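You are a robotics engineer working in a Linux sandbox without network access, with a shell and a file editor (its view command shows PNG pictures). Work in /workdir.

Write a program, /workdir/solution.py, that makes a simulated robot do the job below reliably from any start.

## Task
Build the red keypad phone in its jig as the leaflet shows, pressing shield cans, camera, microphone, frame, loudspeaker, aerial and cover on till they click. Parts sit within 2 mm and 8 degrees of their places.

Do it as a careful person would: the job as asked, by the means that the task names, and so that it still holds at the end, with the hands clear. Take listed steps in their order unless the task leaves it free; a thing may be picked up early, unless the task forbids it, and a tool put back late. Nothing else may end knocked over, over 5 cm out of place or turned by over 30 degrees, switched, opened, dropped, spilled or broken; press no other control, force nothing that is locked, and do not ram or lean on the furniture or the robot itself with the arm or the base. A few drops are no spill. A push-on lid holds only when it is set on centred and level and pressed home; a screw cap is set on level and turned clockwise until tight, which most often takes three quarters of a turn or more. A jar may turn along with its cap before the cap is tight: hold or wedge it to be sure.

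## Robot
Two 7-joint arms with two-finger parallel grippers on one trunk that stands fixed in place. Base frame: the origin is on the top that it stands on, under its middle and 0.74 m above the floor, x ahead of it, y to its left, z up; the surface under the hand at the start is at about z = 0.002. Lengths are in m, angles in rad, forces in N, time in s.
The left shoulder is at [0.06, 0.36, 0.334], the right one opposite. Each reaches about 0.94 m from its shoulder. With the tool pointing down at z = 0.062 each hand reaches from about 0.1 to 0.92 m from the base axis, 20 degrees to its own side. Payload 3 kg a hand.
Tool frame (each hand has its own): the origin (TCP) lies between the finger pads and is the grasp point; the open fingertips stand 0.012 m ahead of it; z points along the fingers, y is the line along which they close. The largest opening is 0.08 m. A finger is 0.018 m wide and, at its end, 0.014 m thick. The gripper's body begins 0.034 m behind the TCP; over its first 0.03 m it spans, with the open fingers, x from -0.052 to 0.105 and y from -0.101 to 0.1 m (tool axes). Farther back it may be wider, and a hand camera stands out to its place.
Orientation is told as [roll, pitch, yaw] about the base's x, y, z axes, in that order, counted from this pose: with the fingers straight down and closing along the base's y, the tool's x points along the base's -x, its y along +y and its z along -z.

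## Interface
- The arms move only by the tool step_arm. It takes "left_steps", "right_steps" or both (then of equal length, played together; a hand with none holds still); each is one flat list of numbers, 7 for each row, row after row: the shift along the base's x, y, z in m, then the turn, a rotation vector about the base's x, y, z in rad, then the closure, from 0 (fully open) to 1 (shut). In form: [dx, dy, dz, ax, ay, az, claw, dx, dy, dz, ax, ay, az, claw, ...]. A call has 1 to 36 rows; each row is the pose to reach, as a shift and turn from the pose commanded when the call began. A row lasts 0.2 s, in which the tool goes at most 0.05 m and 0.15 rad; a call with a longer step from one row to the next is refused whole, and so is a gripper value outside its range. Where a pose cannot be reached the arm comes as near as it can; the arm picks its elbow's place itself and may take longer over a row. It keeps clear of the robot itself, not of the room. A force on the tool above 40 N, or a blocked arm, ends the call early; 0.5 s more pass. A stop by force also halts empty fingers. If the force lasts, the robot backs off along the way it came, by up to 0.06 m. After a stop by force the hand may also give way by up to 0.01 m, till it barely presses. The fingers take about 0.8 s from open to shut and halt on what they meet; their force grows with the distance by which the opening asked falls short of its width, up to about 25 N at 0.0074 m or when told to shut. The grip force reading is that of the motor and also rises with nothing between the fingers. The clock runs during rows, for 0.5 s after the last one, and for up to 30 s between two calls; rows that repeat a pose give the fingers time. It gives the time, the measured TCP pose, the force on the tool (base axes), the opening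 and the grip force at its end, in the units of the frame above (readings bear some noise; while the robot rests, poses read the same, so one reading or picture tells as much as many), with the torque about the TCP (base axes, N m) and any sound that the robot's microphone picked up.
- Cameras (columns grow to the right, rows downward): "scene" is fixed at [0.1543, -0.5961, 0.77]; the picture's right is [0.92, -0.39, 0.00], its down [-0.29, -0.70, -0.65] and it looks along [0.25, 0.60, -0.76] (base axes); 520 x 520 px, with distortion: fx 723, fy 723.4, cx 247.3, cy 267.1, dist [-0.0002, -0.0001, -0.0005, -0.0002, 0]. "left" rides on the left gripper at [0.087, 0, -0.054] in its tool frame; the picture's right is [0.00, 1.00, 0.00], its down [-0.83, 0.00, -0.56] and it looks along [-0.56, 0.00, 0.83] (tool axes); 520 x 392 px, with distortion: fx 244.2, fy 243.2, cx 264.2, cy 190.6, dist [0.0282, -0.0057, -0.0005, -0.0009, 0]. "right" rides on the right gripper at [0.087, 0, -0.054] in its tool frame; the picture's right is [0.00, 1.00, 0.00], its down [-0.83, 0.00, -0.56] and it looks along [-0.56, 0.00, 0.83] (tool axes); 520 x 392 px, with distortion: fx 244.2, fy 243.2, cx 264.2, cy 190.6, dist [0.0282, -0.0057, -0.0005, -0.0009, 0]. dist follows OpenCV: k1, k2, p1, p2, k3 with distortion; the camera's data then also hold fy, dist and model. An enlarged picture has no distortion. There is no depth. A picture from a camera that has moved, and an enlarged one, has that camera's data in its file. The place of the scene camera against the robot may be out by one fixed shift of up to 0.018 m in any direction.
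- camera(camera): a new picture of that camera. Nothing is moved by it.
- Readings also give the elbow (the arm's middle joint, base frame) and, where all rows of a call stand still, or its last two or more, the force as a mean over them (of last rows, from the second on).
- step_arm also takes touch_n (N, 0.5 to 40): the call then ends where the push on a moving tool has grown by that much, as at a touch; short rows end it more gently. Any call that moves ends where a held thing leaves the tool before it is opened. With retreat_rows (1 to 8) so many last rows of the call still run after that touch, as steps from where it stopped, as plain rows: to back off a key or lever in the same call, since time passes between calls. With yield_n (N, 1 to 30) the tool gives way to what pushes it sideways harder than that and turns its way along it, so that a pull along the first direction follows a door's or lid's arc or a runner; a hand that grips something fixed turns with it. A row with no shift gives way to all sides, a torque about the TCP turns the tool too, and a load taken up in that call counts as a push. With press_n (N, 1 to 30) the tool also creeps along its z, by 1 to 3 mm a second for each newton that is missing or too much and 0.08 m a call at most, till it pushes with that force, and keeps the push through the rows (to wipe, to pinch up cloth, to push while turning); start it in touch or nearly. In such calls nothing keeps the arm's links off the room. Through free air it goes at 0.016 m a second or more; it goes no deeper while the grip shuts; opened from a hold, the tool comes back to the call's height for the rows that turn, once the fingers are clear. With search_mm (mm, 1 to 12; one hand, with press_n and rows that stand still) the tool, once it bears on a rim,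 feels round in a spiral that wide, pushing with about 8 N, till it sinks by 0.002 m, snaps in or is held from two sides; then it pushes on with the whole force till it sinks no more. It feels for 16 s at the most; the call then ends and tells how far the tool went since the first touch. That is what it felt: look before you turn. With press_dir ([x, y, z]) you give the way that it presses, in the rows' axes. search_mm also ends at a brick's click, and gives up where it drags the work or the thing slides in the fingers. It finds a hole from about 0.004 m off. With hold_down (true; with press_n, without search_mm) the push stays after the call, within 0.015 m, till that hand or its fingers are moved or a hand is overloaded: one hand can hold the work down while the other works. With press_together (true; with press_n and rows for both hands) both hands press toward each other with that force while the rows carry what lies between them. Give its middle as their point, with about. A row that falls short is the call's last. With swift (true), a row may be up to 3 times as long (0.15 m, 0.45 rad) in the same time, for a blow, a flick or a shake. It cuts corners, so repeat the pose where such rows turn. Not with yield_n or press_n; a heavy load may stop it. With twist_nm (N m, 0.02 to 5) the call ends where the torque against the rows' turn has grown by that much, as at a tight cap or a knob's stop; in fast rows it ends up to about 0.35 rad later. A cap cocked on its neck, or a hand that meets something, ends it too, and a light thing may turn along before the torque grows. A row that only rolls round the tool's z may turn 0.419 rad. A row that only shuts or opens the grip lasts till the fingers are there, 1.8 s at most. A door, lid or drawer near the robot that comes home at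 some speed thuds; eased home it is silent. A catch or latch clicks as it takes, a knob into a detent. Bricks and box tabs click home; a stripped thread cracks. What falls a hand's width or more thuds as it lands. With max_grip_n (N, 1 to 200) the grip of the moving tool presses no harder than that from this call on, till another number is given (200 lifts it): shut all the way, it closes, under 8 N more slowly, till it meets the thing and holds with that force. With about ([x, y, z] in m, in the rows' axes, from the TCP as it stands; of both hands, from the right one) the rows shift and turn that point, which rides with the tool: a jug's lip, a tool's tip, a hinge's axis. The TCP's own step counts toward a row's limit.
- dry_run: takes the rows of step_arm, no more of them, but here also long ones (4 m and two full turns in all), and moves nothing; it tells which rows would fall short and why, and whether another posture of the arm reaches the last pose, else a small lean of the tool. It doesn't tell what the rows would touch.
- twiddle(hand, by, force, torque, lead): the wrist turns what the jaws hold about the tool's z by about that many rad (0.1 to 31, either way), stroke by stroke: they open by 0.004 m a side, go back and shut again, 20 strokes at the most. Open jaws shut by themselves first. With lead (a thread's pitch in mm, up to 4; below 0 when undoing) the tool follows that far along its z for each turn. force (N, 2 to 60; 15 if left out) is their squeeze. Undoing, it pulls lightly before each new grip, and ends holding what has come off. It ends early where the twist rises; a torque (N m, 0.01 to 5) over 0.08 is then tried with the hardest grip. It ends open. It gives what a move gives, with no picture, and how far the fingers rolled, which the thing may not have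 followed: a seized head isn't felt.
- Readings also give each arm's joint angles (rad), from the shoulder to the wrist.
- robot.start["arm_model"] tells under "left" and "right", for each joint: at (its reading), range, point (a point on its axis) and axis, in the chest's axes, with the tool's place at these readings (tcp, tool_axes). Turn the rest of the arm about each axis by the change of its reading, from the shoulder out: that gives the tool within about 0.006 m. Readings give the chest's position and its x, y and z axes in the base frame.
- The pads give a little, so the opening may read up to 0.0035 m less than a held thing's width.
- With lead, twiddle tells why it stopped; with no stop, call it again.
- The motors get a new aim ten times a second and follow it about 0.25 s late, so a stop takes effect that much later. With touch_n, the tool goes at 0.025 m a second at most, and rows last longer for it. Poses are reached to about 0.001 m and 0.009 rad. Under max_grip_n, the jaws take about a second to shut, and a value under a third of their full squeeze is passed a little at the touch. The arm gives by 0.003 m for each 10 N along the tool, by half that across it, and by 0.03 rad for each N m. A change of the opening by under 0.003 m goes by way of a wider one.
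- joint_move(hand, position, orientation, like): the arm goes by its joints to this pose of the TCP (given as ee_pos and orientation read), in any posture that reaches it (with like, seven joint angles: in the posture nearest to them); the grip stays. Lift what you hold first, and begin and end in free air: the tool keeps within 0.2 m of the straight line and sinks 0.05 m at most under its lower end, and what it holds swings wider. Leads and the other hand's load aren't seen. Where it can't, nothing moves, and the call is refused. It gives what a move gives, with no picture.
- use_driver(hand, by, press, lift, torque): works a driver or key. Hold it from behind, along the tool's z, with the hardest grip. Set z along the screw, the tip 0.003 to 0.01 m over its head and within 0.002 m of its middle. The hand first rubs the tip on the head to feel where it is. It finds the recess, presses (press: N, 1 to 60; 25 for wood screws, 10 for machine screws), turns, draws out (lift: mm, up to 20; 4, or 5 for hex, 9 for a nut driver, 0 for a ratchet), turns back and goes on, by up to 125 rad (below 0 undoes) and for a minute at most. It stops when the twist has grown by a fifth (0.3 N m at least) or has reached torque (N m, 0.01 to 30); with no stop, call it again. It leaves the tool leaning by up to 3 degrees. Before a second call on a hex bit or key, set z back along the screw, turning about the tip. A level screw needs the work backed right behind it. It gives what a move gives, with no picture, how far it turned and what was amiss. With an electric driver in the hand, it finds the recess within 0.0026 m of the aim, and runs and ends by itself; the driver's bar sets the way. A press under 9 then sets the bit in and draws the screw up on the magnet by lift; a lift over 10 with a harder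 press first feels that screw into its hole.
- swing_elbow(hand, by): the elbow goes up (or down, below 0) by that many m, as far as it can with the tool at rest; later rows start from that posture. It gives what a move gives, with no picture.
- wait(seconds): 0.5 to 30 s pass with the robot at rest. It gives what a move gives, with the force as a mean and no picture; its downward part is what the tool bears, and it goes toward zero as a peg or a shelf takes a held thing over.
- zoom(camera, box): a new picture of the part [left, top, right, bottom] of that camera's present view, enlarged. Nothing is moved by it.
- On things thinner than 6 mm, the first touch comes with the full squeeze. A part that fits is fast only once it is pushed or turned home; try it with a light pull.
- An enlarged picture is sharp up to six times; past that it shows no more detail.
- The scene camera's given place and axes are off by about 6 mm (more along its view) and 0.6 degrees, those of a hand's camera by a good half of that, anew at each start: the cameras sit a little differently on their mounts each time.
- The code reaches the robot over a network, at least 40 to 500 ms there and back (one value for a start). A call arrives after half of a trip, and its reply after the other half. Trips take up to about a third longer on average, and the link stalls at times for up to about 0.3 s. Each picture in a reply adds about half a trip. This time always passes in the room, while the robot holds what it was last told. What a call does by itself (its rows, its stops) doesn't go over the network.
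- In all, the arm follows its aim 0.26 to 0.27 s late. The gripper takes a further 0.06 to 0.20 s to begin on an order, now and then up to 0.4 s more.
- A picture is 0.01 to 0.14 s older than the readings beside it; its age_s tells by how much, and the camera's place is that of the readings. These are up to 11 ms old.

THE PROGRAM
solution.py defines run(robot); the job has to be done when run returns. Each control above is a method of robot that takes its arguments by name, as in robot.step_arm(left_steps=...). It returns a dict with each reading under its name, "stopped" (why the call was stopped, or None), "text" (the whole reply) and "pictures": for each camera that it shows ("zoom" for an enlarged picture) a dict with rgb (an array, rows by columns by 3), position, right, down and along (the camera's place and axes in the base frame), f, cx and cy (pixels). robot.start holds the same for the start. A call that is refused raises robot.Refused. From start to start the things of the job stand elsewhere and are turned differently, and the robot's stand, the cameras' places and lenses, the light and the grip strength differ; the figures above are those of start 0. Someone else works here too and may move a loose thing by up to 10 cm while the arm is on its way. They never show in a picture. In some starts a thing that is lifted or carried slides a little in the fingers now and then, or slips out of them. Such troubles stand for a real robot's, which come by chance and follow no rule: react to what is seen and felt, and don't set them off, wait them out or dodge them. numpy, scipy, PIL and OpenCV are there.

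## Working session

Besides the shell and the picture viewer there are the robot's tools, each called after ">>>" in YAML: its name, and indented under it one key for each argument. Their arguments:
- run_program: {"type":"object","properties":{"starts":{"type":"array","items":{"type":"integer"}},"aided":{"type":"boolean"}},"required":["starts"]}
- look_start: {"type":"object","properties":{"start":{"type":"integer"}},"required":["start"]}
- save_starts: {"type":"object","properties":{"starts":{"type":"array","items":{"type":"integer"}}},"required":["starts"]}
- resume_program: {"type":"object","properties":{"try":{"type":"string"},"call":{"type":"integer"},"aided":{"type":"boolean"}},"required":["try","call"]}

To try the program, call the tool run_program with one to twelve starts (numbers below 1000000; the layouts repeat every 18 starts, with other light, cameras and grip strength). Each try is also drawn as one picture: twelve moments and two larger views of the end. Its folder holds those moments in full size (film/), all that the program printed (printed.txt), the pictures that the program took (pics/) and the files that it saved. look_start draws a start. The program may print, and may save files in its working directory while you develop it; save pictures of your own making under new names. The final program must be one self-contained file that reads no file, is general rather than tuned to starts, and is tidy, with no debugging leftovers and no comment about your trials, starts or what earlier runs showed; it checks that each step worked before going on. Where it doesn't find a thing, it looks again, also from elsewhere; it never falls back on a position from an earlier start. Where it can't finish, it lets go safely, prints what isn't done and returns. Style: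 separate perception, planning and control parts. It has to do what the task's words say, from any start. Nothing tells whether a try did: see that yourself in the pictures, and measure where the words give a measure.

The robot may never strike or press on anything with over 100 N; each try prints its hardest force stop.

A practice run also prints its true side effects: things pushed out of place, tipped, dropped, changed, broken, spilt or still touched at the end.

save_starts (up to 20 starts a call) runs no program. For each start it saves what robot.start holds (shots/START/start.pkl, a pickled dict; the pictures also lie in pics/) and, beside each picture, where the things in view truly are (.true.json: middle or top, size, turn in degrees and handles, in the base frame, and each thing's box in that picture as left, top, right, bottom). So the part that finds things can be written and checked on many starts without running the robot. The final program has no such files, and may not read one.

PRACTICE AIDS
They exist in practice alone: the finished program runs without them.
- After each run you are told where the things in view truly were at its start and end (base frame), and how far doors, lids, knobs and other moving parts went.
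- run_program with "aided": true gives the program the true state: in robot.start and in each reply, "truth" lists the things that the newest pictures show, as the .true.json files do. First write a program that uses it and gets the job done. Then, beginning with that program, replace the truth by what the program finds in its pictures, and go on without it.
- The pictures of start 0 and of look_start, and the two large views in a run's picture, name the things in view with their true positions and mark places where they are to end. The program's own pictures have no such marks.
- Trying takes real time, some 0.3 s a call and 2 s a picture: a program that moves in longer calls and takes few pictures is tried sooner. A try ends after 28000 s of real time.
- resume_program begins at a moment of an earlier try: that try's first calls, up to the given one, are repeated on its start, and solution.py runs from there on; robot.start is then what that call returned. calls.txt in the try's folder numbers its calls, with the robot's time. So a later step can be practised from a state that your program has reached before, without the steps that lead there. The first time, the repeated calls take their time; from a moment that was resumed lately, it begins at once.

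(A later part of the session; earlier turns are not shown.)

>>> run_program:
  starts: [1,3,4,12,14,15]
  aided: true

```text
start 1: the program ran to its end; ended at 471 s after 226 calls; force stops 0; side effects: none; picture: runs/040_start1/film.png
truly, at the start (base frame, m): front shell middle [0.519, 0.313, 0.006], turned 101.0 degrees; keypad middle [0.148, 0.08, 0.015], turned -116.0 degrees; display middle [0.188, 0.15, 0.014], turned -123.0 degrees; earpiece middle [0.356, -0.1, 0.015], turned -89.0 degrees; circuit board middle [0.228, 0.222, 0.015], turned -117.0 degrees; vibration motor middle [0.311, -0.193, 0.015], turned -89.0 degrees; earphone jack middle [0.311, -0.237, 0.016], turned -89.0 degrees; torch module middle [0.262, -0.099, 0.016], turned -89.0 degrees; sim card middle [0.261, -0.226, 0.016], turned -87.0 degrees; phone battery middle [0.144, -0.097, 0.004], turned 80.0 degrees; large shield can middle [0.246, -0.237, 0.01], turned 130.0 degrees; small shield can middle [0.357, -0.194, 0.012], turned -89.0 degrees; phone camera middle [0.357, -0.236, 0.016], turned -89.0 degrees; inner frame middle [0.453, 0.111, 0.005], turned 149.0 degrees; round loudspeaker middle [0.31, -0.143, 0.016], turned -89.0 degrees; aerial middle [0.262, -0.161, 0.015], turned -89.0 degrees
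truly, at the end (base frame, m): front shell middle [0.315, 0.02, 0.016], turned -90.0 degrees; keypad middle [0.148, 0.08, 0.015], turned -116.0 degrees; display middle [0.188, 0.15, 0.014], turned -123.0 degrees; earpiece middle [0.37, 0.02, 0.015], turned -91.0 degrees; circuit board middle [0.228, 0.222, 0.015], turned -117.0 degrees; vibration motor middle [0.311, -0.193, 0.015], turned -89.0 degrees; earphone jack middle [0.311, -0.237, 0.016], turned -89.0 degrees; torch module middle [0.262, -0.099, 0.016], turned -89.0 degrees; sim card middle [0.261, -0.226, 0.016], turned -87.0 degrees; phone battery middle [0.144, -0.097, 0.004], turned 80.0 degrees; large shield can middle [0.246, -0.237, 0.01], turned 130.0 degrees; small shield can middle [0.357, -0.194, 0.012], turned -89.0 degrees; phone camera middle [0.357, -0.236, 0.016], turned -89.0 degrees; inner frame middle [0.453, 0.111, 0.005], turned 149.0 degrees; round loudspeaker middle [0.31, -0.143, 0.016], turned -89.0 degrees; aerial middle [0.262, -0.161, 0.015], turned -89.0 degrees
to grip the earpiece
 -- try earpiece true [370  20  15] yaw -91.0 tilt 0 call 189 real 416
  plan earpiece 370.03 19.32 12.98 yaw -91.2 tilt 5.2 aside None
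   steep ['0.75', '0.08', '0.07'] -0.34 -0.09 0.03 yaw -179.5 tilt 5.2
   found 370.04 19.58 13.01 yaw -91.1 tilt 3.3 sup 0.75 like 0.93
  plan earpiece 369.82 19.74 13.10 yaw -90.2 tilt 0.0 aside None
there is no way to grip the earpiece
 -- try earpiece true [370  20  15] yaw -91.0 tilt 0 call 195 real 451
  plan earpiece 369.82 19.74 13.10 yaw -90.2 tilt 0.0 aside None
   steep ['0.76', '0.07', '0.07'] -0.04 0.37 0.00 yaw 179.5 tilt 0.0
   found 370.10 19.75 13.67 yaw -90.6 tilt 0.2 sup 0.83 like 0.97
  plan earpiece 370.52 19.64 13.20 yaw -90.5 tilt 0.0 aside None
there is no way to grip the earpiece
 -- try earpiece true [370  20  15] yaw -91.0 tilt 0 call 201 real 487
  plan earpiece 370.52 19.64 13.20 yaw -90.5 tilt 0.0 aside None
   steep ['0.75', '0.08', '0.08'] -0.16 -0.48 0.00 yaw 179.8 tilt 0.0
   found 370.13 19.72 12.97 yaw -90.6 tilt 1.5 sup 0.69 like 0.94
  plan earpiece 369.92 19.46 13.10 yaw -90.2 tilt 0.0 aside None
there is no way to grip the earpiece
 -- try earpiece true [370  20  15] yaw -91.0 tilt 0 call 207 real 522
  plan earpiece 369.92 19.46 13.10 yaw -90.2 tilt 0.0 aside None
   steep ['0.74', '0.08', '0.08'] -0.09 0.29 0.00 yaw 179.5 tilt 0.0
   found 370.13 19.56 13.58 yaw -90.7 tilt 0.4 sup 0.84 like 0.97
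  plan earpiece 370.46 19.51 13.20 yaw -90.8 tilt 0.0 aside None
there is no way to grip the earpiece
 -- try earpiece true [370  20  15] yaw -91.0 tilt 0 call 213 real 553
  plan earpiece 370.46 19.51 13.20 yaw -90.8 tilt 0.0 aside None
   steep ['0.75', '0.07', '0.06'] -0.12 -0.35 0.00 yaw -179.9 tilt 0.0
   found 370.43 19.66 13.36 yaw -90.6 tilt 7.3 sup 0.80 like 0.96
  plan earpiece 370.43 19.66 13.36 yaw -90.6 tilt 7.3 aside None
there is no way to grip the earpiece
 -- try earpiece true [370  20  15] yaw -91.0 tilt 0 call 219 real 582
  plan earpiece 370.43 19.66 13.36 yaw -90.6 tilt 7.3 aside None
   steep ['0.72', '0.07', '0.07'] -0.06 -0.45 0.06 yaw 179.9 tilt 7.3
   found 369.88 19.71 13.94 yaw -90.7 tilt 0.1 sup 0.83 like 0.96
  plan earpiece 370.54 19.60 13.20 yaw -90.5 tilt 0.0 aside None
there is no way to grip the earpiece
Not fitted: earpiece, display, keypad, circuit board, small shield can, large shield can, microphone, camera, inner frame, aerial, vibration motor, loudspeaker, SIM card, torch, earphone jack, battery, back cover
sounds [] clock 470.8

start 3: the program ran to its end; ended at 1226 s after 1094 calls; force stops 0; side effects: none; picture: runs/040_start3/film.png
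truly, at the start (base frame, m): front shell middle [0.453, 0.383, 0.006], turned 11.0 degrees; keypad middle [0.282, 0.15, 0.015], turned -60.0 degrees; display middle [0.245, 0.221, 0.015], turned -67.0 degrees; earpiece middle [0.302, -0.124, 0.015], turned -85.0 degrees; circuit board middle [0.208, 0.294, 0.015], turned -61.0 degrees; vibration motor middle [0.264, -0.22, 0.015], turned -85.0 degrees; earphone jack middle [0.267, -0.263, 0.016], turned -85.0 degrees; torch module middle [0.208, -0.13, 0.016], turned -85.0 degrees; sim card middle [0.218, -0.255, 0.013], turned -85.0 degrees; phone battery middle [0.152, -0.051, 0.004], turned 109.0 degrees; large shield can middle [0.473, 0.095, 0.007], turned -105.0 degrees; small shield can middle [0.31, -0.218, 0.012], turned -85.0 degrees; phone camera middle [0.313, -0.26, 0.016], turned -85.0 degrees; microphone middle [0.256, -0.124, 0.014], turned -85.0 degrees; inner frame middle [0.469, 0.106, 0.005], turned -3.0 degrees; round loudspeaker middle [0.26, -0.17, 0.016], turned -85.0 degrees
truly, at the end (base frame, m): front shell middle [0.315, 0.02, 0.016], turned -90.0 degrees; large shield can middle [0.344, 0.029, 0.02], turned -90.0 degrees; inner frame middle [0.315, 0.02, 0.022], turned -90.0 degrees; back cover middle [0.315, 0.02, 0.025], turned -90.0 degrees; pillar middle [0.395, -0.445, 0.086], turned -90.0 degrees; gooseneck light middle [0.335, -0.453, 0.048], turned -90.0 degrees; gooseneck light middle [0.275, -0.453, 0.048], turned -90.0 degrees; microscope base middle [0.345, -0.595, 0.019], turned -90.0 degrees; peg rack middle [0.335, -0.445, 0.013], turned -90.0 degrees; microscope head middle [0.315, -0.735, 0.054], turned -6.0 degrees; eyecup middle [0.485, -0.505, 0.012], turned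 -90.0 degrees; clamp knob middle [0.365, -0.35, 0.014], turned -90.0 degrees
0')
   before grip [-0.45 -0.06 -0.  ] sup 0.74 F 0.2
   held [ 0.14  0.76 -0.66] [-0.01  0.18  0.19] sup 0.70 w 39.80
   held [-0.09 -0.11  0.05] [0.41 0.31 0.22] sup 0.78 w 39.80
   release at [-0. -0.  0.] F 1.3
   host inner frame -0.27 -0.90 16.10 yaw 0.0 tilt 0.0
   host front shell -0.19 0.49 10.00 yaw -0.3 tilt 0.0 sup 0.76 vis 0.16
   RESULT battery [-0.1  -0.77  1.11] [-1.76 -0.18  0.22] misfit 0.74 2.01 sup 0.75 like 0.93
the battery has not gone into its place
 -- try battery true [294  20  27] yaw -90.0 tilt 3 call 979 real 891
  plan battery 294.47 20.46 23.01 yaw -89.9 tilt 1.8 direct ('right', 0, 'cost 0.3 open 45 turn 0', '0.00 0.00 15.60 yaw 90.0 tilt 0.0')
   steep ['0.61', '0.08', '0.06'] -0.11 -0.31 -0.01 yaw -0.1 tilt 1.8
   found 294.09 20.53 23.21 yaw -90.3 tilt 0.4 sup 0.77 like 0.94
  plan battery 294.14 20.54 23.07 yaw -90.3 tilt 0.0 direct ('right', 0, 'cost 0.3 open 45 turn 0', '0.00 0.00 15.60 yaw 90.0 tilt 0.0')
   before grip [-0.31 -0.73  0.  ] sup 0.72 F -0.2
   held [ 0.03 -0.06  0.37] [-0.15 -0.25  0.27] sup 0.65 w 39.50
   held [-0.04  0.64 -0.23] [-0.39  0.27  0.19] sup 0.62 w 39.50
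   release at [-0.    0.    0.17] F 2.1
   host inner frame -0.13 -0.40 16.10 yaw 0.0 tilt 0.0
   host front shell -0.05 -0.21 10.00 yaw -0.2 tilt 0.0 sup 0.79 vis 0.17
   RESULT battery [-0.09 -0.11  0.69] [ 0.07  0.17 -0.05] misfit 0.16 0.78 sup 0.83 like 0.93
== back cover clock 1163.9
 -- try back cover None call 1009 real 912
  plan back cover 394.30 -175.40 2.00 yaw -6.1 tilt 0.0 direct ('right', 0, 'cost 0.4 open 59 turn 0', '0.00 0.00 16.30 yaw 90.0 tilt 0.0')
   steep ['0.51'] 0.55 -0.09 0.00 yaw 0.0 tilt 0.0
   found 394.83 -175.46 2.00 yaw -5.9 tilt 0.3 sup 0.79 like 0.99
  plan back cover 394.84 -175.33 2.00 yaw -5.9 tilt 0.0 direct ('right', 0, 'cost 0.4 open 59 turn 0', '0.00 0.00 16.30 yaw 90.0 tilt 0.0')
   before grip [-0.04  0.29  0.  ] sup 0.66 F 0.8
   held [-0.15  0.45 -0.6 ] [0.47 0.46 0.19] sup 0.68 w 53.50
   held [ 0.03 -0.23  0.12] [-0.14 -0.37 -0.08] sup 0.65 w 53.50
   release at [0. 0. 0.] F 1.2
   RESULT back cover [ 0.18 -0.25  0.22] [0.33 0.22 0.14] misfit 0.43 0.68 sup 0.73 like 0.98
    press z 32.20 F -0.1 []
    press z 31.90 F 1.9 []
      heard snap at call 1057 step_arm
    press z 31.00 F 3.8 ['snap']
   RESULT back cover [-0.25 -0.08 -0.45] [ 0.25 -0.03  0.24] misfit 0.42 -0.15 sup 0.79 like 0.96
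The phone is built.
sounds ['snap', 'snap', 'snap', 'snap', 'snap', 'snap', 'snap', 'snap'] clock 1225.9

start 4: the program ran to its end; ended at 382 s after 254 calls; force stops 0; side effects: none; picture: runs/040_start4/film.png
truly, at the start (base frame, m): front shell middle [0.452, 0.708, 0.006], turned 133.0 degrees; earpiece middle [0.193, 0.27, 0.015], turned -75.0 degrees; earphone jack middle [0.183, 0.126, 0.016], turned -75.0 degrees; torch module middle [0.101, 0.248, 0.016], turned -75.0 degrees; sim card middle [0.133, 0.126, 0.013], turned -75.0 degrees; phone battery middle [0.443, 0.084, 0.006], turned -72.0 degrees; large shield can middle [0.144, 0.09, 0.006], turned -41.0 degrees; small shield can middle [0.217, 0.179, 0.012], turned -75.0 degrees; inner frame middle [0.38, 0.409, 0.005], turned 7.0 degrees; round loudspeaker middle [0.159, 0.217, 0.016], turned -75.0 degrees; aerial middle [0.117, 0.188, 0.015], turned -75.0 degrees; back cover middle [0.398, 0.231, 0.008], turned -8.0 degrees; leaflet middle [0.552, 0.355, 0.135], turned -90.0 degrees; eyecup middle [0.435, -0.08, 0.012], turned -90.0 degrees; pillar middle [0.345, -0.095, 0.086], turned -90.0 degrees; clamp knob middle [0.315, 0.0, 0.014], turned -90.0 degrees
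truly, at the end (base frame, m): front shell middle [0.265, 0.37, 0.016], turned -90.0 degrees; display middle [0.282, 0.371, 0.015], turned -90.0 degrees; earpiece middle [0.319, 0.371, 0.015], turned -90.0 degrees; earphone jack middle [0.183, 0.126, 0.016], turned -75.0 degrees; torch module middle [0.101, 0.248, 0.016], turned -75.0 degrees; sim card middle [0.133, 0.126, 0.013], turned -75.0 degrees; phone battery middle [0.443, 0.084, 0.006], turned -72.0 degrees; large shield can middle [0.144, 0.09, 0.006], turned -41.0 degrees; small shield can middle [0.217, 0.179, 0.012], turned -75.0 degrees; microphone middle [0.147, 0.262, 0.014], turned -75.0 degrees; inner frame middle [0.38, 0.409, 0.005], turned 7.0 degrees; round loudspeaker middle [0.159, 0.217, 0.016], turned -75.0 degrees; aerial middle [0.117, 0.188, 0.015], turned -75.0 degrees; back cover middle [0.398, 0.231, 0.008], turned -8.0 degrees; focus bracket middle [0.31, -0.506, 0.025], turned -84.0 degrees
.52 477.46 13.10 yaw -98.5 tilt 0.0 aside ('left', 1, 'cost 12.5 open 53 turn 0', '2.13 0.00 10.30 yaw 0.0 tilt 15.0')
the left hand cannot look there
 -- try keypad true [107 477  15] yaw -98.0 tilt 1 call 250 real 358
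  plan keypad 106.52 477.46 13.10 yaw -98.5 tilt 0.0 aside ('left', 1, 'cost 12.5 open 53 turn 0', '2.13 0.00 10.30 yaw 0.0 tilt 15.0')
the left hand cannot look there
 -- try keypad true [107 477  15] yaw -98.0 tilt 1 call 250 real 360
  plan keypad 106.52 477.46 13.10 yaw -98.5 tilt 0.0 aside ('left', 1, 'cost 12.5 open 53 turn 0', '2.13 0.00 10.30 yaw 0.0 tilt 15.0')
the left hand cannot look there
 -- try keypad true [107 477  15] yaw -98.0 tilt 1 call 250 real 363
  plan keypad 106.52 477.46 13.10 yaw -98.5 tilt 0.0 aside ('left', 1, 'cost 12.5 open 53 turn 0', '2.13 0.00 10.30 yaw 0.0 tilt 15.0')
the left hand cannot look there
 -- try keypad true [107 477  15] yaw -98.0 tilt 1 call 250 real 365
  plan keypad 106.52 477.46 13.10 yaw -98.5 tilt 0.0 aside ('left', 1, 'cost 12.5 open 53 turn 0', '2.13 0.00 10.30 yaw 0.0 tilt 15.0')
the left hand cannot look there
 -- try keypad true [107 477  15] yaw -98.0 tilt 1 call 250 real 367
  plan keypad 106.52 477.46 13.10 yaw -98.5 tilt 0.0 aside ('left', 1, 'cost 12.5 open 53 turn 0', '2.13 0.00 10.30 yaw 0.0 tilt 15.0')
the left hand cannot look there
 -- try keypad true [107 477  15] yaw -98.0 tilt 1 call 250 real 369
  plan keypad 106.52 477.46 13.10 yaw -98.5 tilt 0.0 aside ('left', 1, 'cost 12.5 open 53 turn 0', '2.13 0.00 10.30 yaw 0.0 tilt 15.0')
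the left hand cannot look there
 -- try keypad true [107 477  15] yaw -98.0 tilt 1 call 250 real 372
  plan keypad 106.52 477.46 13.10 yaw -98.5 tilt 0.0 aside ('left', 1, 'cost 12.5 open 53 turn 0', '2.13 0.00 10.30 yaw 0.0 tilt 15.0')
the left hand cannot look there
 -- try keypad true [107 477  15] yaw -98.0 tilt 1 call 250 real 374
  plan keypad 106.52 477.46 13.10 yaw -98.5 tilt 0.0 aside ('left', 1, 'cost 12.5 open 53 turn 0', '2.13 0.00 10.30 yaw 0.0 tilt 15.0')
the left hand cannot look there
 -- try keypad true [107 477  15] yaw -98.0 tilt 1 call 250 real 376
  plan keypad 106.52 477.46 13.10 yaw -98.5 tilt 0.0 aside ('left', 1, 'cost 12.5 open 53 turn 0', '2.13 0.00 10.30 yaw 0.0 tilt 15.0')
the left hand cannot look there
Not fitted: keypad, circuit board, small shield can, large shield can, microphone, camera, inner frame, aerial, vibration motor, loudspeaker, SIM card, torch, earphone jack, battery, back cover
sounds [] clock 382.1

start 12: the program ran to its end; ended at 1170 s after 1062 calls; force stops 0; side effects: none; picture: runs/040_start12/film.png
truly, at the start (base frame, m): front shell middle [0.437, 0.563, 0.006], turned 0.0 degrees; keypad middle [0.228, 0.466, 0.015], turned -81.0 degrees; earpiece middle [0.34, 0.245, 0.015], turned -86.0 degrees; circuit board middle [0.212, 0.627, 0.015], turned -82.0 degrees; vibration motor middle [0.3, 0.15, 0.015], turned -86.0 degrees; earphone jack middle [0.303, 0.106, 0.016], turned -86.0 degrees; torch module middle [0.246, 0.241, 0.016], turned -86.0 degrees; sim card middle [0.254, 0.115, 0.013], turned -86.0 degrees; phone battery middle [0.429, 0.096, 0.006], turned -30.0 degrees; large shield can middle [0.346, 0.367, 0.012], turned 102.0 degrees; small shield can middle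 [0.346, 0.151, 0.012], turned -86.0 degrees; phone camera middle [0.349, 0.109, 0.016], turned -86.0 degrees; microphone middle [0.294, 0.246, 0.014], turned -86.0 degrees; inner frame middle [0.435, 0.413, 0.005], turned -13.0 degrees; round loudspeaker middle [0.297, 0.2, 0.016], turned -86.0 degrees; aerial middle [0.25, 0.179, 0.015], turned -86.0 degrees
truly, at the end (base frame, m): front shell middle [0.315, 0.32, 0.016], turned -90.0 degrees; earpiece middle [0.369, 0.32, 0.015], turned -90.0 degrees; circuit board middle [0.314, 0.321, 0.019], turned -90.0 degrees; phone battery middle [0.296, 0.321, 0.026], turned -90.0 degrees; large shield can middle [0.343, 0.33, 0.02], turned 90.0 degrees; small shield can middle [0.343, 0.307, 0.02], turned -90.0 degrees; microphone middle [0.261, 0.307, 0.02], turned -1.0 degrees; inner frame middle [0.315, 0.32, 0.022], turned -90.0 degrees; round loudspeaker middle [0.341, 0.328, 0.025], turned -90.0 degrees; back cover middle [0.315, 0.32, 0.025], turned -90.0 degrees; microscope head middle [0.315, -0.435, 0.054], turned -6.0 degrees; focus bracket middle [0.36, -0.556, 0.025], turned -84.0 degrees
aw 90.0 tilt 0.0')
   before grip [-0.07  0.15 -0.  ] sup 0.82 F -0.3
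   held [-0.42  0.    0.63] [ 0.27  0.36 -0.2 ] sup 0.71 w 6.50
   held [ 0.01  0.02 -0.04] [-1.73 -0.34  0.07] sup 0.78 w 6.50
   release at [0.   0.   0.97] F 0.0
   host inner frame -0.29 -0.27 16.10 yaw -0.2 tilt 0.0
   host front shell -0.26 -0.13 10.00 yaw -0.3 tilt 0.0 sup 0.91 vis 0.07
   RESULT earphone jack [ 0.29  0.33 -0.07] [-0.27 -0.59 -0.16] misfit 0.45 -0.01 sup 0.76 like 1.00
== battery clock 1063.7
 -- try battery true [429  96   6] yaw -30.0 tilt 0 call 955 real 871
  plan battery 429.36 95.44 2.00 yaw -30.2 tilt 0.0 direct ('right', 0, 'cost 3.2 open 45 turn 0', '0.00 0.00 15.60 yaw -90.0 tilt 0.0')
   steep ['0.65', '0.07'] -0.35 0.05 0.00 yaw -0.2 tilt 0.0
   found 429.15 95.69 2.14 yaw -30.3 tilt 0.4 sup 0.83 like 0.96
  plan battery 429.12 95.47 2.00 yaw -30.3 tilt 0.0 direct ('right', 0, 'cost 3.2 open 45 turn 0', '0.00 0.00 15.60 yaw -90.0 tilt 0.0')
   before grip [-0.31 -0.   -0.  ] sup 0.82 F -0.3
   held [-0.2  -0.53 -0.45] [-0.21  0.05  0.1 ] sup 0.83 w 39.20
   held [-0.07  0.28  0.17] [ 0.06 -0.19  0.21] sup 0.78 w 39.20
   release at [-0.    0.    0.14] F 0.3
   host inner frame -0.36 0.60 16.10 yaw -0.3 tilt 0.0
   host front shell -0.35 -0.92 10.00 yaw -0.1 tilt 0.0 sup 0.92 vis 0.14
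   RESULT battery [-0.11 -0.28  0.06] [-0.2   0.02 -0.12] misfit 0.32 0.16 sup 0.82 like 0.94
== back cover clock 1100.2
 -- try back cover None call 986 real 893
  plan back cover 453.58 258.84 2.00 yaw 5.5 tilt 0.0 direct ('right', 0, 'cost 5.1 open 80 turn 0', '-10.50 0.00 16.30 yaw 90.0 tilt 0.0')
   steep ['0.51'] -0.05 0.01 0.00 yaw 0.0 tilt 0.0
   found 453.66 258.79 1.99 yaw 5.5 tilt 0.3 sup 0.93 like 0.97
  plan back cover 453.70 258.69 2.00 yaw 5.5 tilt 0.0 direct ('right', 0, 'cost 5.1 open 80 turn 0', '-10.50 0.00 16.30 yaw 90.0 tilt 0.0')
   before grip [-0.15  0.26 -0.  ] sup 0.86 F 1.7
   held [ 0.07  1.36 -0.05] [0.32 0.4  0.04] sup 0.82 w 53.80
   held [-0.06  0.15 -0.12] [ 0.37 -0.11 -0.26] sup 0.84 w 53.80
   release at [0. 0. 0.] F 1.5
   RESULT back cover [-0.35  0.16  0.94] [ 0.44 -0.19 -0.07] misfit 0.43 1.51 sup 0.87 like 0.98
    press z 32.30 F 1.1 []
    press z 32.10 F 2.8 []
      heard snap at call 1044 step_arm
    press z 31.10 F 3.1 ['snap']
   RESULT back cover [-0.39  0.25 -0.19] [ 0.24  0.16 -0.23] misfit 0.57 0.14 sup 0.86 like 0.94
The phone is built.
sounds ['snap', 'snap', 'snap', 'snap', 'snap', 'snap', 'snap', 'snap'] clock 1169.5

start 14: the program ran to its end; ended at 611 s after 651 calls; force stops 0; side effects: none; picture: runs/040_start14/film.png
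truly, at the start (base frame, m): front shell middle [0.492, 0.319, 0.006], turned -97.0 degrees; keypad middle [0.29, 0.162, 0.015], turned -58.0 degrees; display middle [0.251, 0.232, 0.015], turned -65.0 degrees; earpiece middle [0.292, -0.098, 0.015], turned -64.0 degrees; circuit board middle [0.211, 0.304, 0.015], turned -59.0 degrees; vibration motor middle [0.292, -0.201, 0.015], turned -64.0 degrees; earphone jack middle [0.311, -0.241, 0.016], turned -64.0 degrees; torch module middle [0.207, -0.138, 0.016], turned -64.0 degrees; sim card middle [0.262, -0.251, 0.013], turned -64.0 degrees; phone battery middle [0.464, -0.271, 0.006], turned 19.0 degrees; large shield can middle [0.254, -0.11, 0.011], turned 7.0 degrees; small shield can middle [0.334, -0.183, 0.012], turned -64.0 degrees; phone camera middle [0.352, -0.221, 0.016], turned -64.0 degrees; inner frame middle [0.473, 0.177, 0.005], turned 151.0 degrees; round loudspeaker middle [0.27, -0.156, 0.016], turned -64.0 degrees; aerial middle [0.234, -0.194, 0.015], turned -64.0 degrees
truly, at the end (base frame, m): front shell middle [0.315, 0.02, 0.016], turned -90.0 degrees; keypad middle [0.29, 0.162, 0.015], turned -58.0 degrees; display middle [0.348, 0.099, 0.004], turned 108.0 degrees; earpiece middle [0.37, 0.02, 0.015], turned -90.0 degrees; circuit board middle [0.211, 0.304, 0.015], turned -59.0 degrees; vibration motor middle [0.292, -0.201, 0.015], turned -64.0 degrees; earphone jack middle [0.311, -0.241, 0.016], turned -64.0 degrees; torch module middle [0.207, -0.138, 0.016], turned -64.0 degrees; sim card middle [0.262, -0.251, 0.013], turned -64.0 degrees; phone battery middle [0.464, -0.271, 0.006], turned 19.0 degrees; large shield can middle [0.254, -0.11, 0.011], turned 7.0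 degrees; small shield can middle [0.334, -0.183, 0.012], turned -64.0 degrees; phone camera middle [0.352, -0.221, 0.016], turned -64.0 degrees; microphone middle [0.25, -0.113, 0.015], turned -65.0 degrees; inner frame middle [0.473, 0.177, 0.005], turned 151.0 degrees; round loudspeaker middle [0.27, -0.156, 0.016], turned -64.0 degrees
 found no way there; nothing moved
refused it found no way there; nothing moved
      stopped stopped (left hand): the held thing left the tool; the commanded pose is now the measured one at call 217 joint_move
stopped (left hand): the held thing left the tool; the commanded pose is now the measured one
 -- try display true [348  99   4] yaw 108.0 tilt 180 call 217 real 290
  plan display 352.61 42.92 11.45 yaw -86.1 tilt 0.0 aside None
   steep ['0.06'] 7.88 20.25 0.00 yaw 86.1 tilt 0.0
the display is not to be seen
 -- try display true [348  99   4] yaw 108.0 tilt 180 call 264 real 327
  plan display 352.61 42.92 11.45 yaw -86.1 tilt 0.0 aside None
   steep ['0.07'] 8.00 20.68 -0.00 yaw 86.5 tilt 0.0
the display is not to be seen
 -- try display true [348  99   4] yaw 108.0 tilt 180 call 312 real 367
  plan display 352.61 42.92 11.45 yaw -86.1 tilt 0.0 aside None
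   steep ['0.06'] 3.63 21.02 -0.00 yaw 86.7 tilt 0.0
the display is not to be seen
 -- try display true [348  99   4] yaw 108.0 tilt 180 call 360 real 407
  plan display 352.61 42.92 11.45 yaw -86.1 tilt 0.0 aside None
   steep ['0.06'] 7.89 20.64 -0.00 yaw 86.3 tilt 0.0
the display is not to be seen
 -- try display true [348  99   4] yaw 108.0 tilt 180 call 408 real 440
  plan display 352.61 42.92 11.45 yaw -86.1 tilt 0.0 aside None
   steep ['0.07'] 7.91 20.61 -0.00 yaw 86.3 tilt 0.0
the display is not to be seen
 -- try display true [348  99   4] yaw 108.0 tilt 180 call 456 real 474
  plan display 352.61 42.92 11.45 yaw -86.1 tilt 0.0 aside None
   steep ['0.06'] 8.17 20.76 -0.00 yaw 86.3 tilt 0.0
the display is not to be seen
 -- try display true [348  99   4] yaw 108.0 tilt 180 call 504 real 507
  plan display 352.61 42.92 11.45 yaw -86.1 tilt 0.0 aside None
   steep ['0.06'] 7.76 20.79 -0.00 yaw 86.4 tilt 0.0
the display is not to be seen
 -- try display true [348  99   4] yaw 108.0 tilt 180 call 552 real 540
  plan display 352.61 42.92 11.45 yaw -86.1 tilt 0.0 aside None
   steep ['0.06'] 7.94 20.57 -0.00 yaw 86.7 tilt 0.0
the display is not to be seen
 -- try display true [348  99   4] yaw 108.0 tilt 180 call 600 real 569
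  plan display 352.61 42.92 11.45 yaw -86.1 tilt 0.0 aside None
   steep ['0.06'] 8.00 20.59 -0.00 yaw 86.5 tilt 0.0
the display is not to be seen
Not fitted: display, keypad, circuit board, small shield can, large shield can, microphone, camera, inner frame, aerial, vibration motor, loudspeaker, SIM card, torch, earphone jack, battery, back cover
sounds [] clock 611.2

start 15: the program ran to its end; ended at 993 s after 991 calls; force stops 0; side effects: none; picture: runs/040_start15/film.png
truly, at the start (base frame, m): front shell middle [0.477, 0.355, 0.006], turned -90.0 degrees; keypad middle [0.276, 0.206, 0.015], turned -69.0 degrees; display middle [0.251, 0.282, 0.015], turned -76.0 degrees; earpiece middle [0.342, -0.071, 0.015], turned -85.0 degrees; circuit board middle [0.225, 0.36, 0.015], turned -70.0 degrees; earphone jack middle [0.307, -0.211, 0.016], turned -85.0 degrees; torch module middle [0.248, -0.077, 0.016], turned -85.0 degrees; sim card middle [0.258, -0.202, 0.013], turned -85.0 degrees; phone battery middle [0.117, -0.06, 0.004], turned 140.0 degrees; large shield can middle [0.395, -0.013, 0.01], turned -9.0 degrees; small shield can middle [0.349, -0.165, 0.012], turned -85.0 degrees; inner frame middle [0.408, 0.21, 0.005], turned -5.0 degrees; round loudspeaker middle [0.299, -0.117, 0.016], turned -85.0 degrees; aerial middle [0.253, -0.139, 0.015], turned -85.0 degrees; back cover middle [0.43, -0.012, 0.008], turned 4.0 degrees; leaflet middle [0.604, 0.042, 0.135], turned -91.0 degrees
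truly, at the end (base frame, m): front shell middle [0.315, 0.07, 0.016], turned -90.0 degrees; back cover middle [0.315, 0.07, 0.025], turned -90.0 degrees; microscope head middle [0.315, -0.685, 0.054], turned -6.0 degrees; microscope base middle [0.345, -0.545, 0.019], turned -90.0 degrees
lt 0.7 sup 0.86 like 0.95
  plan battery 116.23 -59.69 -0.00 yaw 140.4 tilt 0.0 aside ('right', 1, 'cost 8.6 open 61 turn 0', '2.13 0.00 13.56 yaw 0.0 tilt 15.0')
   before grip [0.66 0.24 0.  ] sup 0.83 F 3.7
   held [-0.55  0.44  0.24] [0.17 0.44 0.97] sup 0.82 w 54.60
refused it found no way there; nothing moved
refused it found no way there; nothing moved
   held [ 1.47 -0.39 -1.34] [ 0.07 -1.39  1.25] sup 0.56 w 54.30
   release at [-0. -0.  0.] F 2.1
 -- try battery true [403 171   6] yaw -2.0 tilt 0 call 892 real 752
  plan battery 404.99 170.63 3.66 yaw -0.3 tilt 0.0 direct ('right', 0, 'cost 0.3 open 45 turn 0', '0.00 0.00 15.60 yaw 90.0 tilt 0.0')
   steep ['0.55', '0.08', '0.05'] -1.26 0.02 0.00 yaw -0.9 tilt 0.0
   found 403.38 171.10 2.37 yaw -1.7 tilt 0.2 sup 0.84 like 0.94
  plan battery 403.37 171.39 2.00 yaw -1.8 tilt 0.0 direct ('right', 0, 'cost 0.3 open 45 turn 0', '0.00 0.00 15.60 yaw 90.0 tilt 0.0')
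   before grip [-0.06  0.07  0.  ] sup 0.82 F 0.1
   held [ 0.03  0.48 -0.34] [0.63 0.01 0.17] sup 0.88 w 39.40
   held [ 0.12 -0.71  0.56] [-0.4   0.33  0.18] sup 0.86 w 39.40
   release at [ 0. -0.  0.] F 0.5
   host inner frame 0.51 -0.52 16.10 yaw -0.1 tilt 0.0
   host front shell 0.51 -0.32 10.00 yaw -0.1 tilt 0.0 sup 0.86 vis 0.17
   RESULT battery [-0.23  0.52  0.06] [ 0.51 -0.01 -0.19] misfit 0.60 0.30 sup 0.87 like 0.96
== back cover clock 933.3
 -- try back cover true [431 -12   8] yaw 4.0 tilt 0 call 924 real 776
  plan back cover 430.30 -12.38 2.00 yaw 4.2 tilt 0.0 direct ('right', 0, 'cost 1.4 open 59 turn 0', '0.00 0.00 16.30 yaw 90.0 tilt 0.0')
   steep ['0.61', '0.03'] 0.26 0.08 0.00 yaw -0.1 tilt 0.0
   found 430.70 -12.21 2.15 yaw 4.1 tilt 0.5 sup 0.89 like 0.99
  plan back cover 430.75 -11.83 2.00 yaw 4.1 tilt 0.0 direct ('right', 0, 'cost 1.4 open 59 turn 0', '0.00 0.00 16.30 yaw 90.0 tilt 0.0')
   before grip [-0.1  -0.29 -0.  ] sup 0.85 F 0.7
   held [ 0.32  0.17 -0.23] [ 0.18 -0.1   0.09] sup 0.83 w 53.60
   held [-0.06  0.16 -0.22] [ 0.18 -0.06 -0.17] sup 0.82 w 53.60
   release at [ 0. -0.  0.] F 0.1
   RESULT back cover [-0.06 -0.28  0.83] [0.37 0.07 0.1 ] misfit 0.38 1.27 sup 0.88 like 0.99
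    press z 32.20 F -0.4 []
    press z 32.00 F 2.9 []
      heard snap at call 977 step_arm
    press z 31.10 F 3.7 ['snap']
   RESULT back cover [-0.39 -0.35 -0.18] [ 0.09 -0.02  0.06] misfit 0.56 -0.07 sup 0.86 like 0.99
The phone is built.
sounds ['snap', 'snap', 'snap', 'snap', 'snap', 'snap', 'snap', 'snap'] clock 992.9
```

```bash
cd /workdir
grep -n -m45 "" runs/040_start1/printed.txt | cut -c1-170 | sed -n 1,45p; echo; sed -n '/== display/,+16p' runs/040_start14/printed.txt | cut -c1-200; sed -n 205,219p runs/040_start14/calls.txt | cut -c1-330
```

```text
1:calibrated right 11 ('315.12 20.21 2.00 yaw -89.9 tilt 0.0', 'sup 0.80') [-0.55 -1.33 -2.59] [-0.23  3.16  0.6 ] 1.0039 [0.18 0.19 0.08]
2:calibrated left 11 ('315.12 19.93 2.00 yaw -90.1 tilt 0.0', 'sup 0.80') [ 3.75 -0.34  1.43] [-4.3  -0.94  4.82] 0.9993 [0.18 0.16 0.11]
3:== front shell clock 117.5
4: -- try front shell true [519 313   6] yaw 101.0 tilt 0 call 115 real 204
5:  plan front shell 518.83 312.91 2.00 yaw 100.7 tilt 0.0 direct ('left', 0, 'cost 1.1 open 59 turn 0', '0.00 0.00 13.80 yaw -90.0 tilt 0.0')
6:   steep ['0.44', '0.13'] 0.65 -0.42 0.00 yaw -0.1 tilt 0.0
7:   found 519.21 313.43 2.04 yaw 100.5 tilt 0.2 sup 0.81 like 0.98
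8:  plan front shell 519.31 313.33 2.00 yaw 100.4 tilt 0.0 direct ('left', 0, 'cost 1.1 open 59 turn 0', '0.00 0.00 13.80 yaw -90.0 tilt 0.0')
9:   before grip [ 0.04  0.08 -0.  ] sup 0.82 F 0.4
10:   held [-0.45 -0.28 -0.12] [ 0.05  0.12 -0.04] sup 0.81 w 53.00
11:   held [ 0.02 -0.2  -0.05] [0.1  0.06 0.1 ] sup 0.78 w 53.00
12:   release at [-0.  0.  0.] F -0.2
13:   RESULT front shell [ 0.02  0.03 -0.5 ] [-0.08  0.08 -0.2 ] misfit 0.16 -0.37 sup 0.77 like 0.95
14:== earpiece clock 179.8
15: -- try earpiece true [ 356 -100   15] yaw -89.0 tilt 0 call 146 real 240
16:  plan earpiece 355.52 -100.81 13.10 yaw -89.4 tilt 0.0 direct ('left', 0, 'cost 4.5 open 20 turn 0', '0.00 -4.80 12.90 yaw -90.0 tilt 0.0')
17:   steep ['0.87', '0.07', '0.04'] -0.41 0.19 0.00 yaw 179.9 tilt 0.0
18:   found 356.00 -100.29 13.96 yaw -89.5 tilt 3.1 sup 0.83 like 1.00
19:  plan earpiece 355.16 -100.13 13.10 yaw -89.4 tilt 0.0 direct ('left', 0, 'cost 4.5 open 20 turn 0', '0.00 -4.80 12.90 yaw -90.0 tilt 0.0')
20:   before grip [ 0.13  0.11 -0.  ] sup 0.94 F 0.1
21:   held [ 0.06 -0.03  1.77] [ 0.15 -0.7  -1.03] sup 0.89 w 14.20
22:   held [-0.36 -0.02 -1.39] [-1.56 -0.51  1.46] sup 0.52 w 14.30
23:      stopped stopped (left hand): the held thing left the tool; the commanded pose is now the measured one at call 168 joint_move
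24:stopped (left hand): the held thing left the tool; the commanded pose is now the measured one
25: -- try earpiece true [370  20  15] yaw -91.0 tilt 0 call 170 real 256
26:  plan earpiece 369.69 19.71 13.20 yaw -89.4 tilt 0.0 aside None
27:   steep ['0.76', '0.07', '0.07'] 0.05 0.41 0.00 yaw 178.6 tilt 0.0
28:   found 370.00 19.69 13.83 yaw -90.7 tilt 0.2 sup 0.85 like 0.98
29:  plan earpiece 370.56 19.65 13.20 yaw -90.6 tilt 0.0 aside None
30:there is no way to grip the earpiece
31: -- try earpiece true [370  20  15] yaw -91.0 tilt 0 call 177 real 308
32:  plan earpiece 370.56 19.65 13.20 yaw -90.6 tilt 0.0 aside None
33:   steep ['0.75', '0.08', '0.07'] -0.07 -0.53 0.00 yaw 179.9 tilt 0.0
34:   found 370.34 19.68 13.42 yaw -90.8 tilt 7.5 sup 0.77 like 0.96
35:  plan earpiece 370.34 19.68 13.42 yaw -90.8 tilt 7.5 aside None
36:there is no way to grip the earpiece
37: -- try earpiece true [370  20  15] yaw -91.0 tilt 0 call 183 real 363
38:  plan earpiece 370.34 19.68 13.42 yaw -90.8 tilt 7.5 aside None
39:   steep ['0.75', '0.07', '0.07'] 0.15 -0.53 0.07 yaw -179.9 tilt 7.5
40:   found 370.03 19.32 12.98 yaw -91.2 tilt 5.2 sup 0.76 like 0.93
41:  plan earpiece 370.03 19.32 12.98 yaw -91.2 tilt 5.2 aside None
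42:there is no way to grip the earpiece
43: -- try earpiece true [370  20  15] yaw -91.0 tilt 0 call 189 real 416
44:  plan earpiece 370.03 19.32 12.98 yaw -91.2 tilt 5.2 aside None
45:   steep ['0.75', '0.08', '0.07'] -0.34 -0.09 0.03 yaw -179.5 tilt 5.2

== display clock 244.9
 -- try display true [251 232  15] yaw -65.0 tilt 0 call 198 real 272
  plan display 250.85 231.78 13.10 yaw -64.4 tilt 0.0 direct ('left', 1, 'cost 7.7 open 64 turn 0', '0.00 0.00 13.00 yaw 0.0 tilt 0.0')
   steep ['0.80', '0.10', '0.05'] -0.07 0.28 0.00 yaw -0.2 tilt 0.0
   found 251.00 232.01 13.75 yaw -64.6 tilt 0.2 sup 0.90 like 0.98
  plan display 251.14 231.42 13.10 yaw -64.6 tilt 0.0 direct ('left', 1, 'cost 7.7 open 64 turn 0', '0.00 0.00 13.00 yaw 0.0 tilt 0.0')
   before grip [-0.06  0.06  0.  ] sup 0.81 F -1.0
   held [-0.48 -0.23  0.59] [-0.99  0.53 -0.3 ] sup 0.78 w 58.20
refused it found no way there; nothing moved
refused it found no way there; nothing moved
      stopped stopped (left hand): the held thing left the tool; the commanded pose is now the measured one at call 217 joint_move
stopped (left hand): the held thing left the tool; the commanded pose is now the measured one
 -- try display true [348  99   4] yaw 108.0 tilt 180 call 217 real 290
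  plan display 352.61 42.92 11.45 yaw -86.1 tilt 0.0 aside None
   steep ['0.06'] 7.88 20.25 0.00 yaw 86.1 tilt 0.0
the display is not to be seen
 -- try display true [348  99   4] yaw 108.0 tilt 180 call 264 real 327
205 256.2 s joint_move
206 257.2 s step_arm
207 258.5 s joint_move
208 259.6 s joint_move
209 259.7 s zoom
210 259.9 s zoom
211 262.4 s step_arm
212 263.6 s joint_move
213 265.1 s joint_move
214 265.2 s zoom
215 267.4 s joint_move
216 269.0 s joint_move
217 271.0 s joint_move
218 272.4 s step_arm
219 275.6 s joint_move
```

```bash
cd /workdir; for k in 3 12 15; do echo "--- $k"; grep -vE "^   (steep|found|before|held|release|host)|^    press|^  plan|heard snap|^==|^refused" runs/040_start$k/printed.txt | cut -c1-150 | grep -v "^ -- try" | sed 's/RESULT//' | awk '/misfit/{ if ($(NF-5)>0.75 || $(NF-4)>0.9 || $(NF-2)<0.65) print; next} {print}'; done
```

```text
--- 3
calibrated right 11 ('315.31 20.18 2.00 yaw -90.0 tilt 0.0', 'sup 0.79') [ 2.74 -0.46 -0.41] [-1.44 -2.24 -2.01] 1.0034 [0.2  0.11 0.12]
calibrated left 11 ('315.23 20.04 2.00 yaw -90.1 tilt 0.0', 'sup 0.81') [1.73 1.31 0.91] [-0.27 -8.58  4.37] 1.0021 [0.17 0.17 0.17]
    small shield can [0.22 0.06 1.07] [-0.06 -0.98 -0.84] misfit 0.28 1.20 sup 0.91 like 1.00
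  slide to 468.15 88.10 5.80 yaw -156.8 tilt 0.0
    drag z 8.10 F 0.7
    drag z 8.20 F 2.6
  slide to 468.42 88.59 5.80 yaw -155.6 tilt 0.0
    drag z 8.20 F 2.7
    drag z 8.10 F 3.2
    large shield can [-0.08  0.25  1.19] [-0.06 -0.45 -0.  ] misfit 0.27 1.30 sup 0.90 like 1.00
    camera [-0.19  0.2   1.45] [ 1.58  1.07 -5.44] misfit 0.49 1.64 sup 0.79 like 1.00
    aerial [-0.11  0.36  1.88] [-0.22 -0.63 -0.48] misfit 0.47 2.11 sup 0.70 like 0.94
    aerial [-0.06  0.22  1.11] [-0.76  0.14 -0.24] misfit 0.30 1.22 sup 0.64 like 0.94
    loudspeaker [0.06 0.25 1.7 ] [-0.54 -0.22  0.  ] misfit 0.28 1.82 sup 0.74 like 0.95
    torch [-0.11 -1.29  0.87] [-0.3   0.19 -2.64] misfit 1.42 0.90 sup 0.79 like 0.94
the torch has not gone into its place
    battery [-0.1  -0.77  1.11] [-1.76 -0.18  0.22] misfit 0.74 2.01 sup 0.75 like 0.93
the battery has not gone into its place
The phone is built.
sounds ['snap', 'snap', 'snap', 'snap', 'snap', 'snap', 'snap', 'snap'] clock 1225.9
--- 12
calibrated left 11 ('314.95 320.20 2.00 yaw -90.0 tilt 0.0', 'sup 0.77') [ 0.65  1.77 -1.38] [-0.95  1.79 -4.4 ] 1.0015 [0.17 0.13 0.1 ]
calibrated right 11 ('314.97 319.94 2.00 yaw -90.1 tilt 0.0', 'sup 0.77') [-2.59 -2.85  5.83] [-2.2   1.91 -0.  ] 1.0017 [0.16 0.15 0.2 ]
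    small shield can [0.1  0.26 1.28] [ 0.41 -0.6   0.21] misfit 0.29 1.39 sup 0.92 like 1.00
    large shield can [0.27 0.34 1.19] [ 0.44  0.25 -0.15] misfit 0.45 1.31 sup 0.92 like 0.99
    microphone [ 0.48 -1.43 -0.81] [-3.08 -4.48  8.44] misfit 1.77 -0.38 sup 0.68 like 0.82
the microphone has not gone into its place
    camera [-0.11 -0.04  1.56] [2.16 0.66 0.86] misfit 0.19 1.76 sup 0.74 like 0.98
    aerial [0.23 0.   1.63] [1.86 0.   1.32] misfit 0.47 1.78 sup 0.78 like 0.99
    aerial [0.   0.34 0.88] [1.32 0.03 1.22] misfit 0.51 0.98 sup 0.78 like 0.99
    loudspeaker [-0.03  0.06  1.38] [ 0.06  0.48 -0.  ] misfit 0.06 1.48 sup 0.87 like 0.96
    back cover [-0.35  0.16  0.94] [ 0.44 -0.19 -0.07] misfit 0.43 1.51 sup 0.87 like 0.98
The phone is built.
sounds ['snap', 'snap', 'snap', 'snap', 'snap', 'snap', 'snap', 'snap'] clock 1169.5
--- 15
calibrated right 11 ('315.11 70.05 2.00 yaw -90.1 tilt 0.0', 'sup 0.81') [-0.69 -1.68  0.87] [ 1.62 -5.94  2.98] 1.0019 [0.19 0.12 0.14]
calibrated left 11 ('315.11 70.11 2.00 yaw -90.1 tilt 0.0', 'sup 0.80') [-4.62 -3.34 -0.18] [2.92 1.48 6.56] 1.0008 [0.17 0.16 0.11]
      stopped stopped (left hand): the held thing left the tool; the commanded pose is now the measured one at call 136 joint_move
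stopped (left hand): the held thing left the tool; the commanded pose is now the measured one
    front shell [-0.05  0.91 -0.5 ] [-0.06 -0.15  0.21] misfit 1.04 -0.36 sup 0.77 like 0.98
    small shield can [-0.14  0.38  0.99] [-0.1  -0.49  0.14] misfit 0.43 1.07 sup 0.90 like 1.00
    large shield can [-0.28  0.41  1.14] [ 0.16 -0.49  0.01] misfit 0.50 1.26 sup 0.93 like 1.00
    microphone [-0.18  1.08 -0.55] [ 5.46 -0.36 -3.6 ] misfit 1.14 -0.20 sup 0.69 like 0.78
    camera [1.37 0.22 0.16] [-0.16 -3.41 -2.02] misfit 1.39 0.42 sup 0.66 like 0.98
    aerial [0.13 0.42 1.74] [0.32 0.5  0.07] misfit 0.44 1.94 sup 0.77 like 0.99
    loudspeaker [ 0.02 -0.13  1.34] [-0.54  0.01 -0.  ] misfit 0.11 1.46 sup 0.83 like 0.99
    SIM card [ 0.35 -0.08  0.96] [ 0.34 -0.05  0.17] misfit 0.39 1.04 sup 0.74 like 0.97
    back cover [-0.06 -0.28  0.83] [0.37 0.07 0.1 ] misfit 0.38 1.27 sup 0.88 like 0.99
The phone is built.
sounds ['snap', 'snap', 'snap', 'snap', 'snap', 'snap', 'snap', 'snap'] clock 992.9
```

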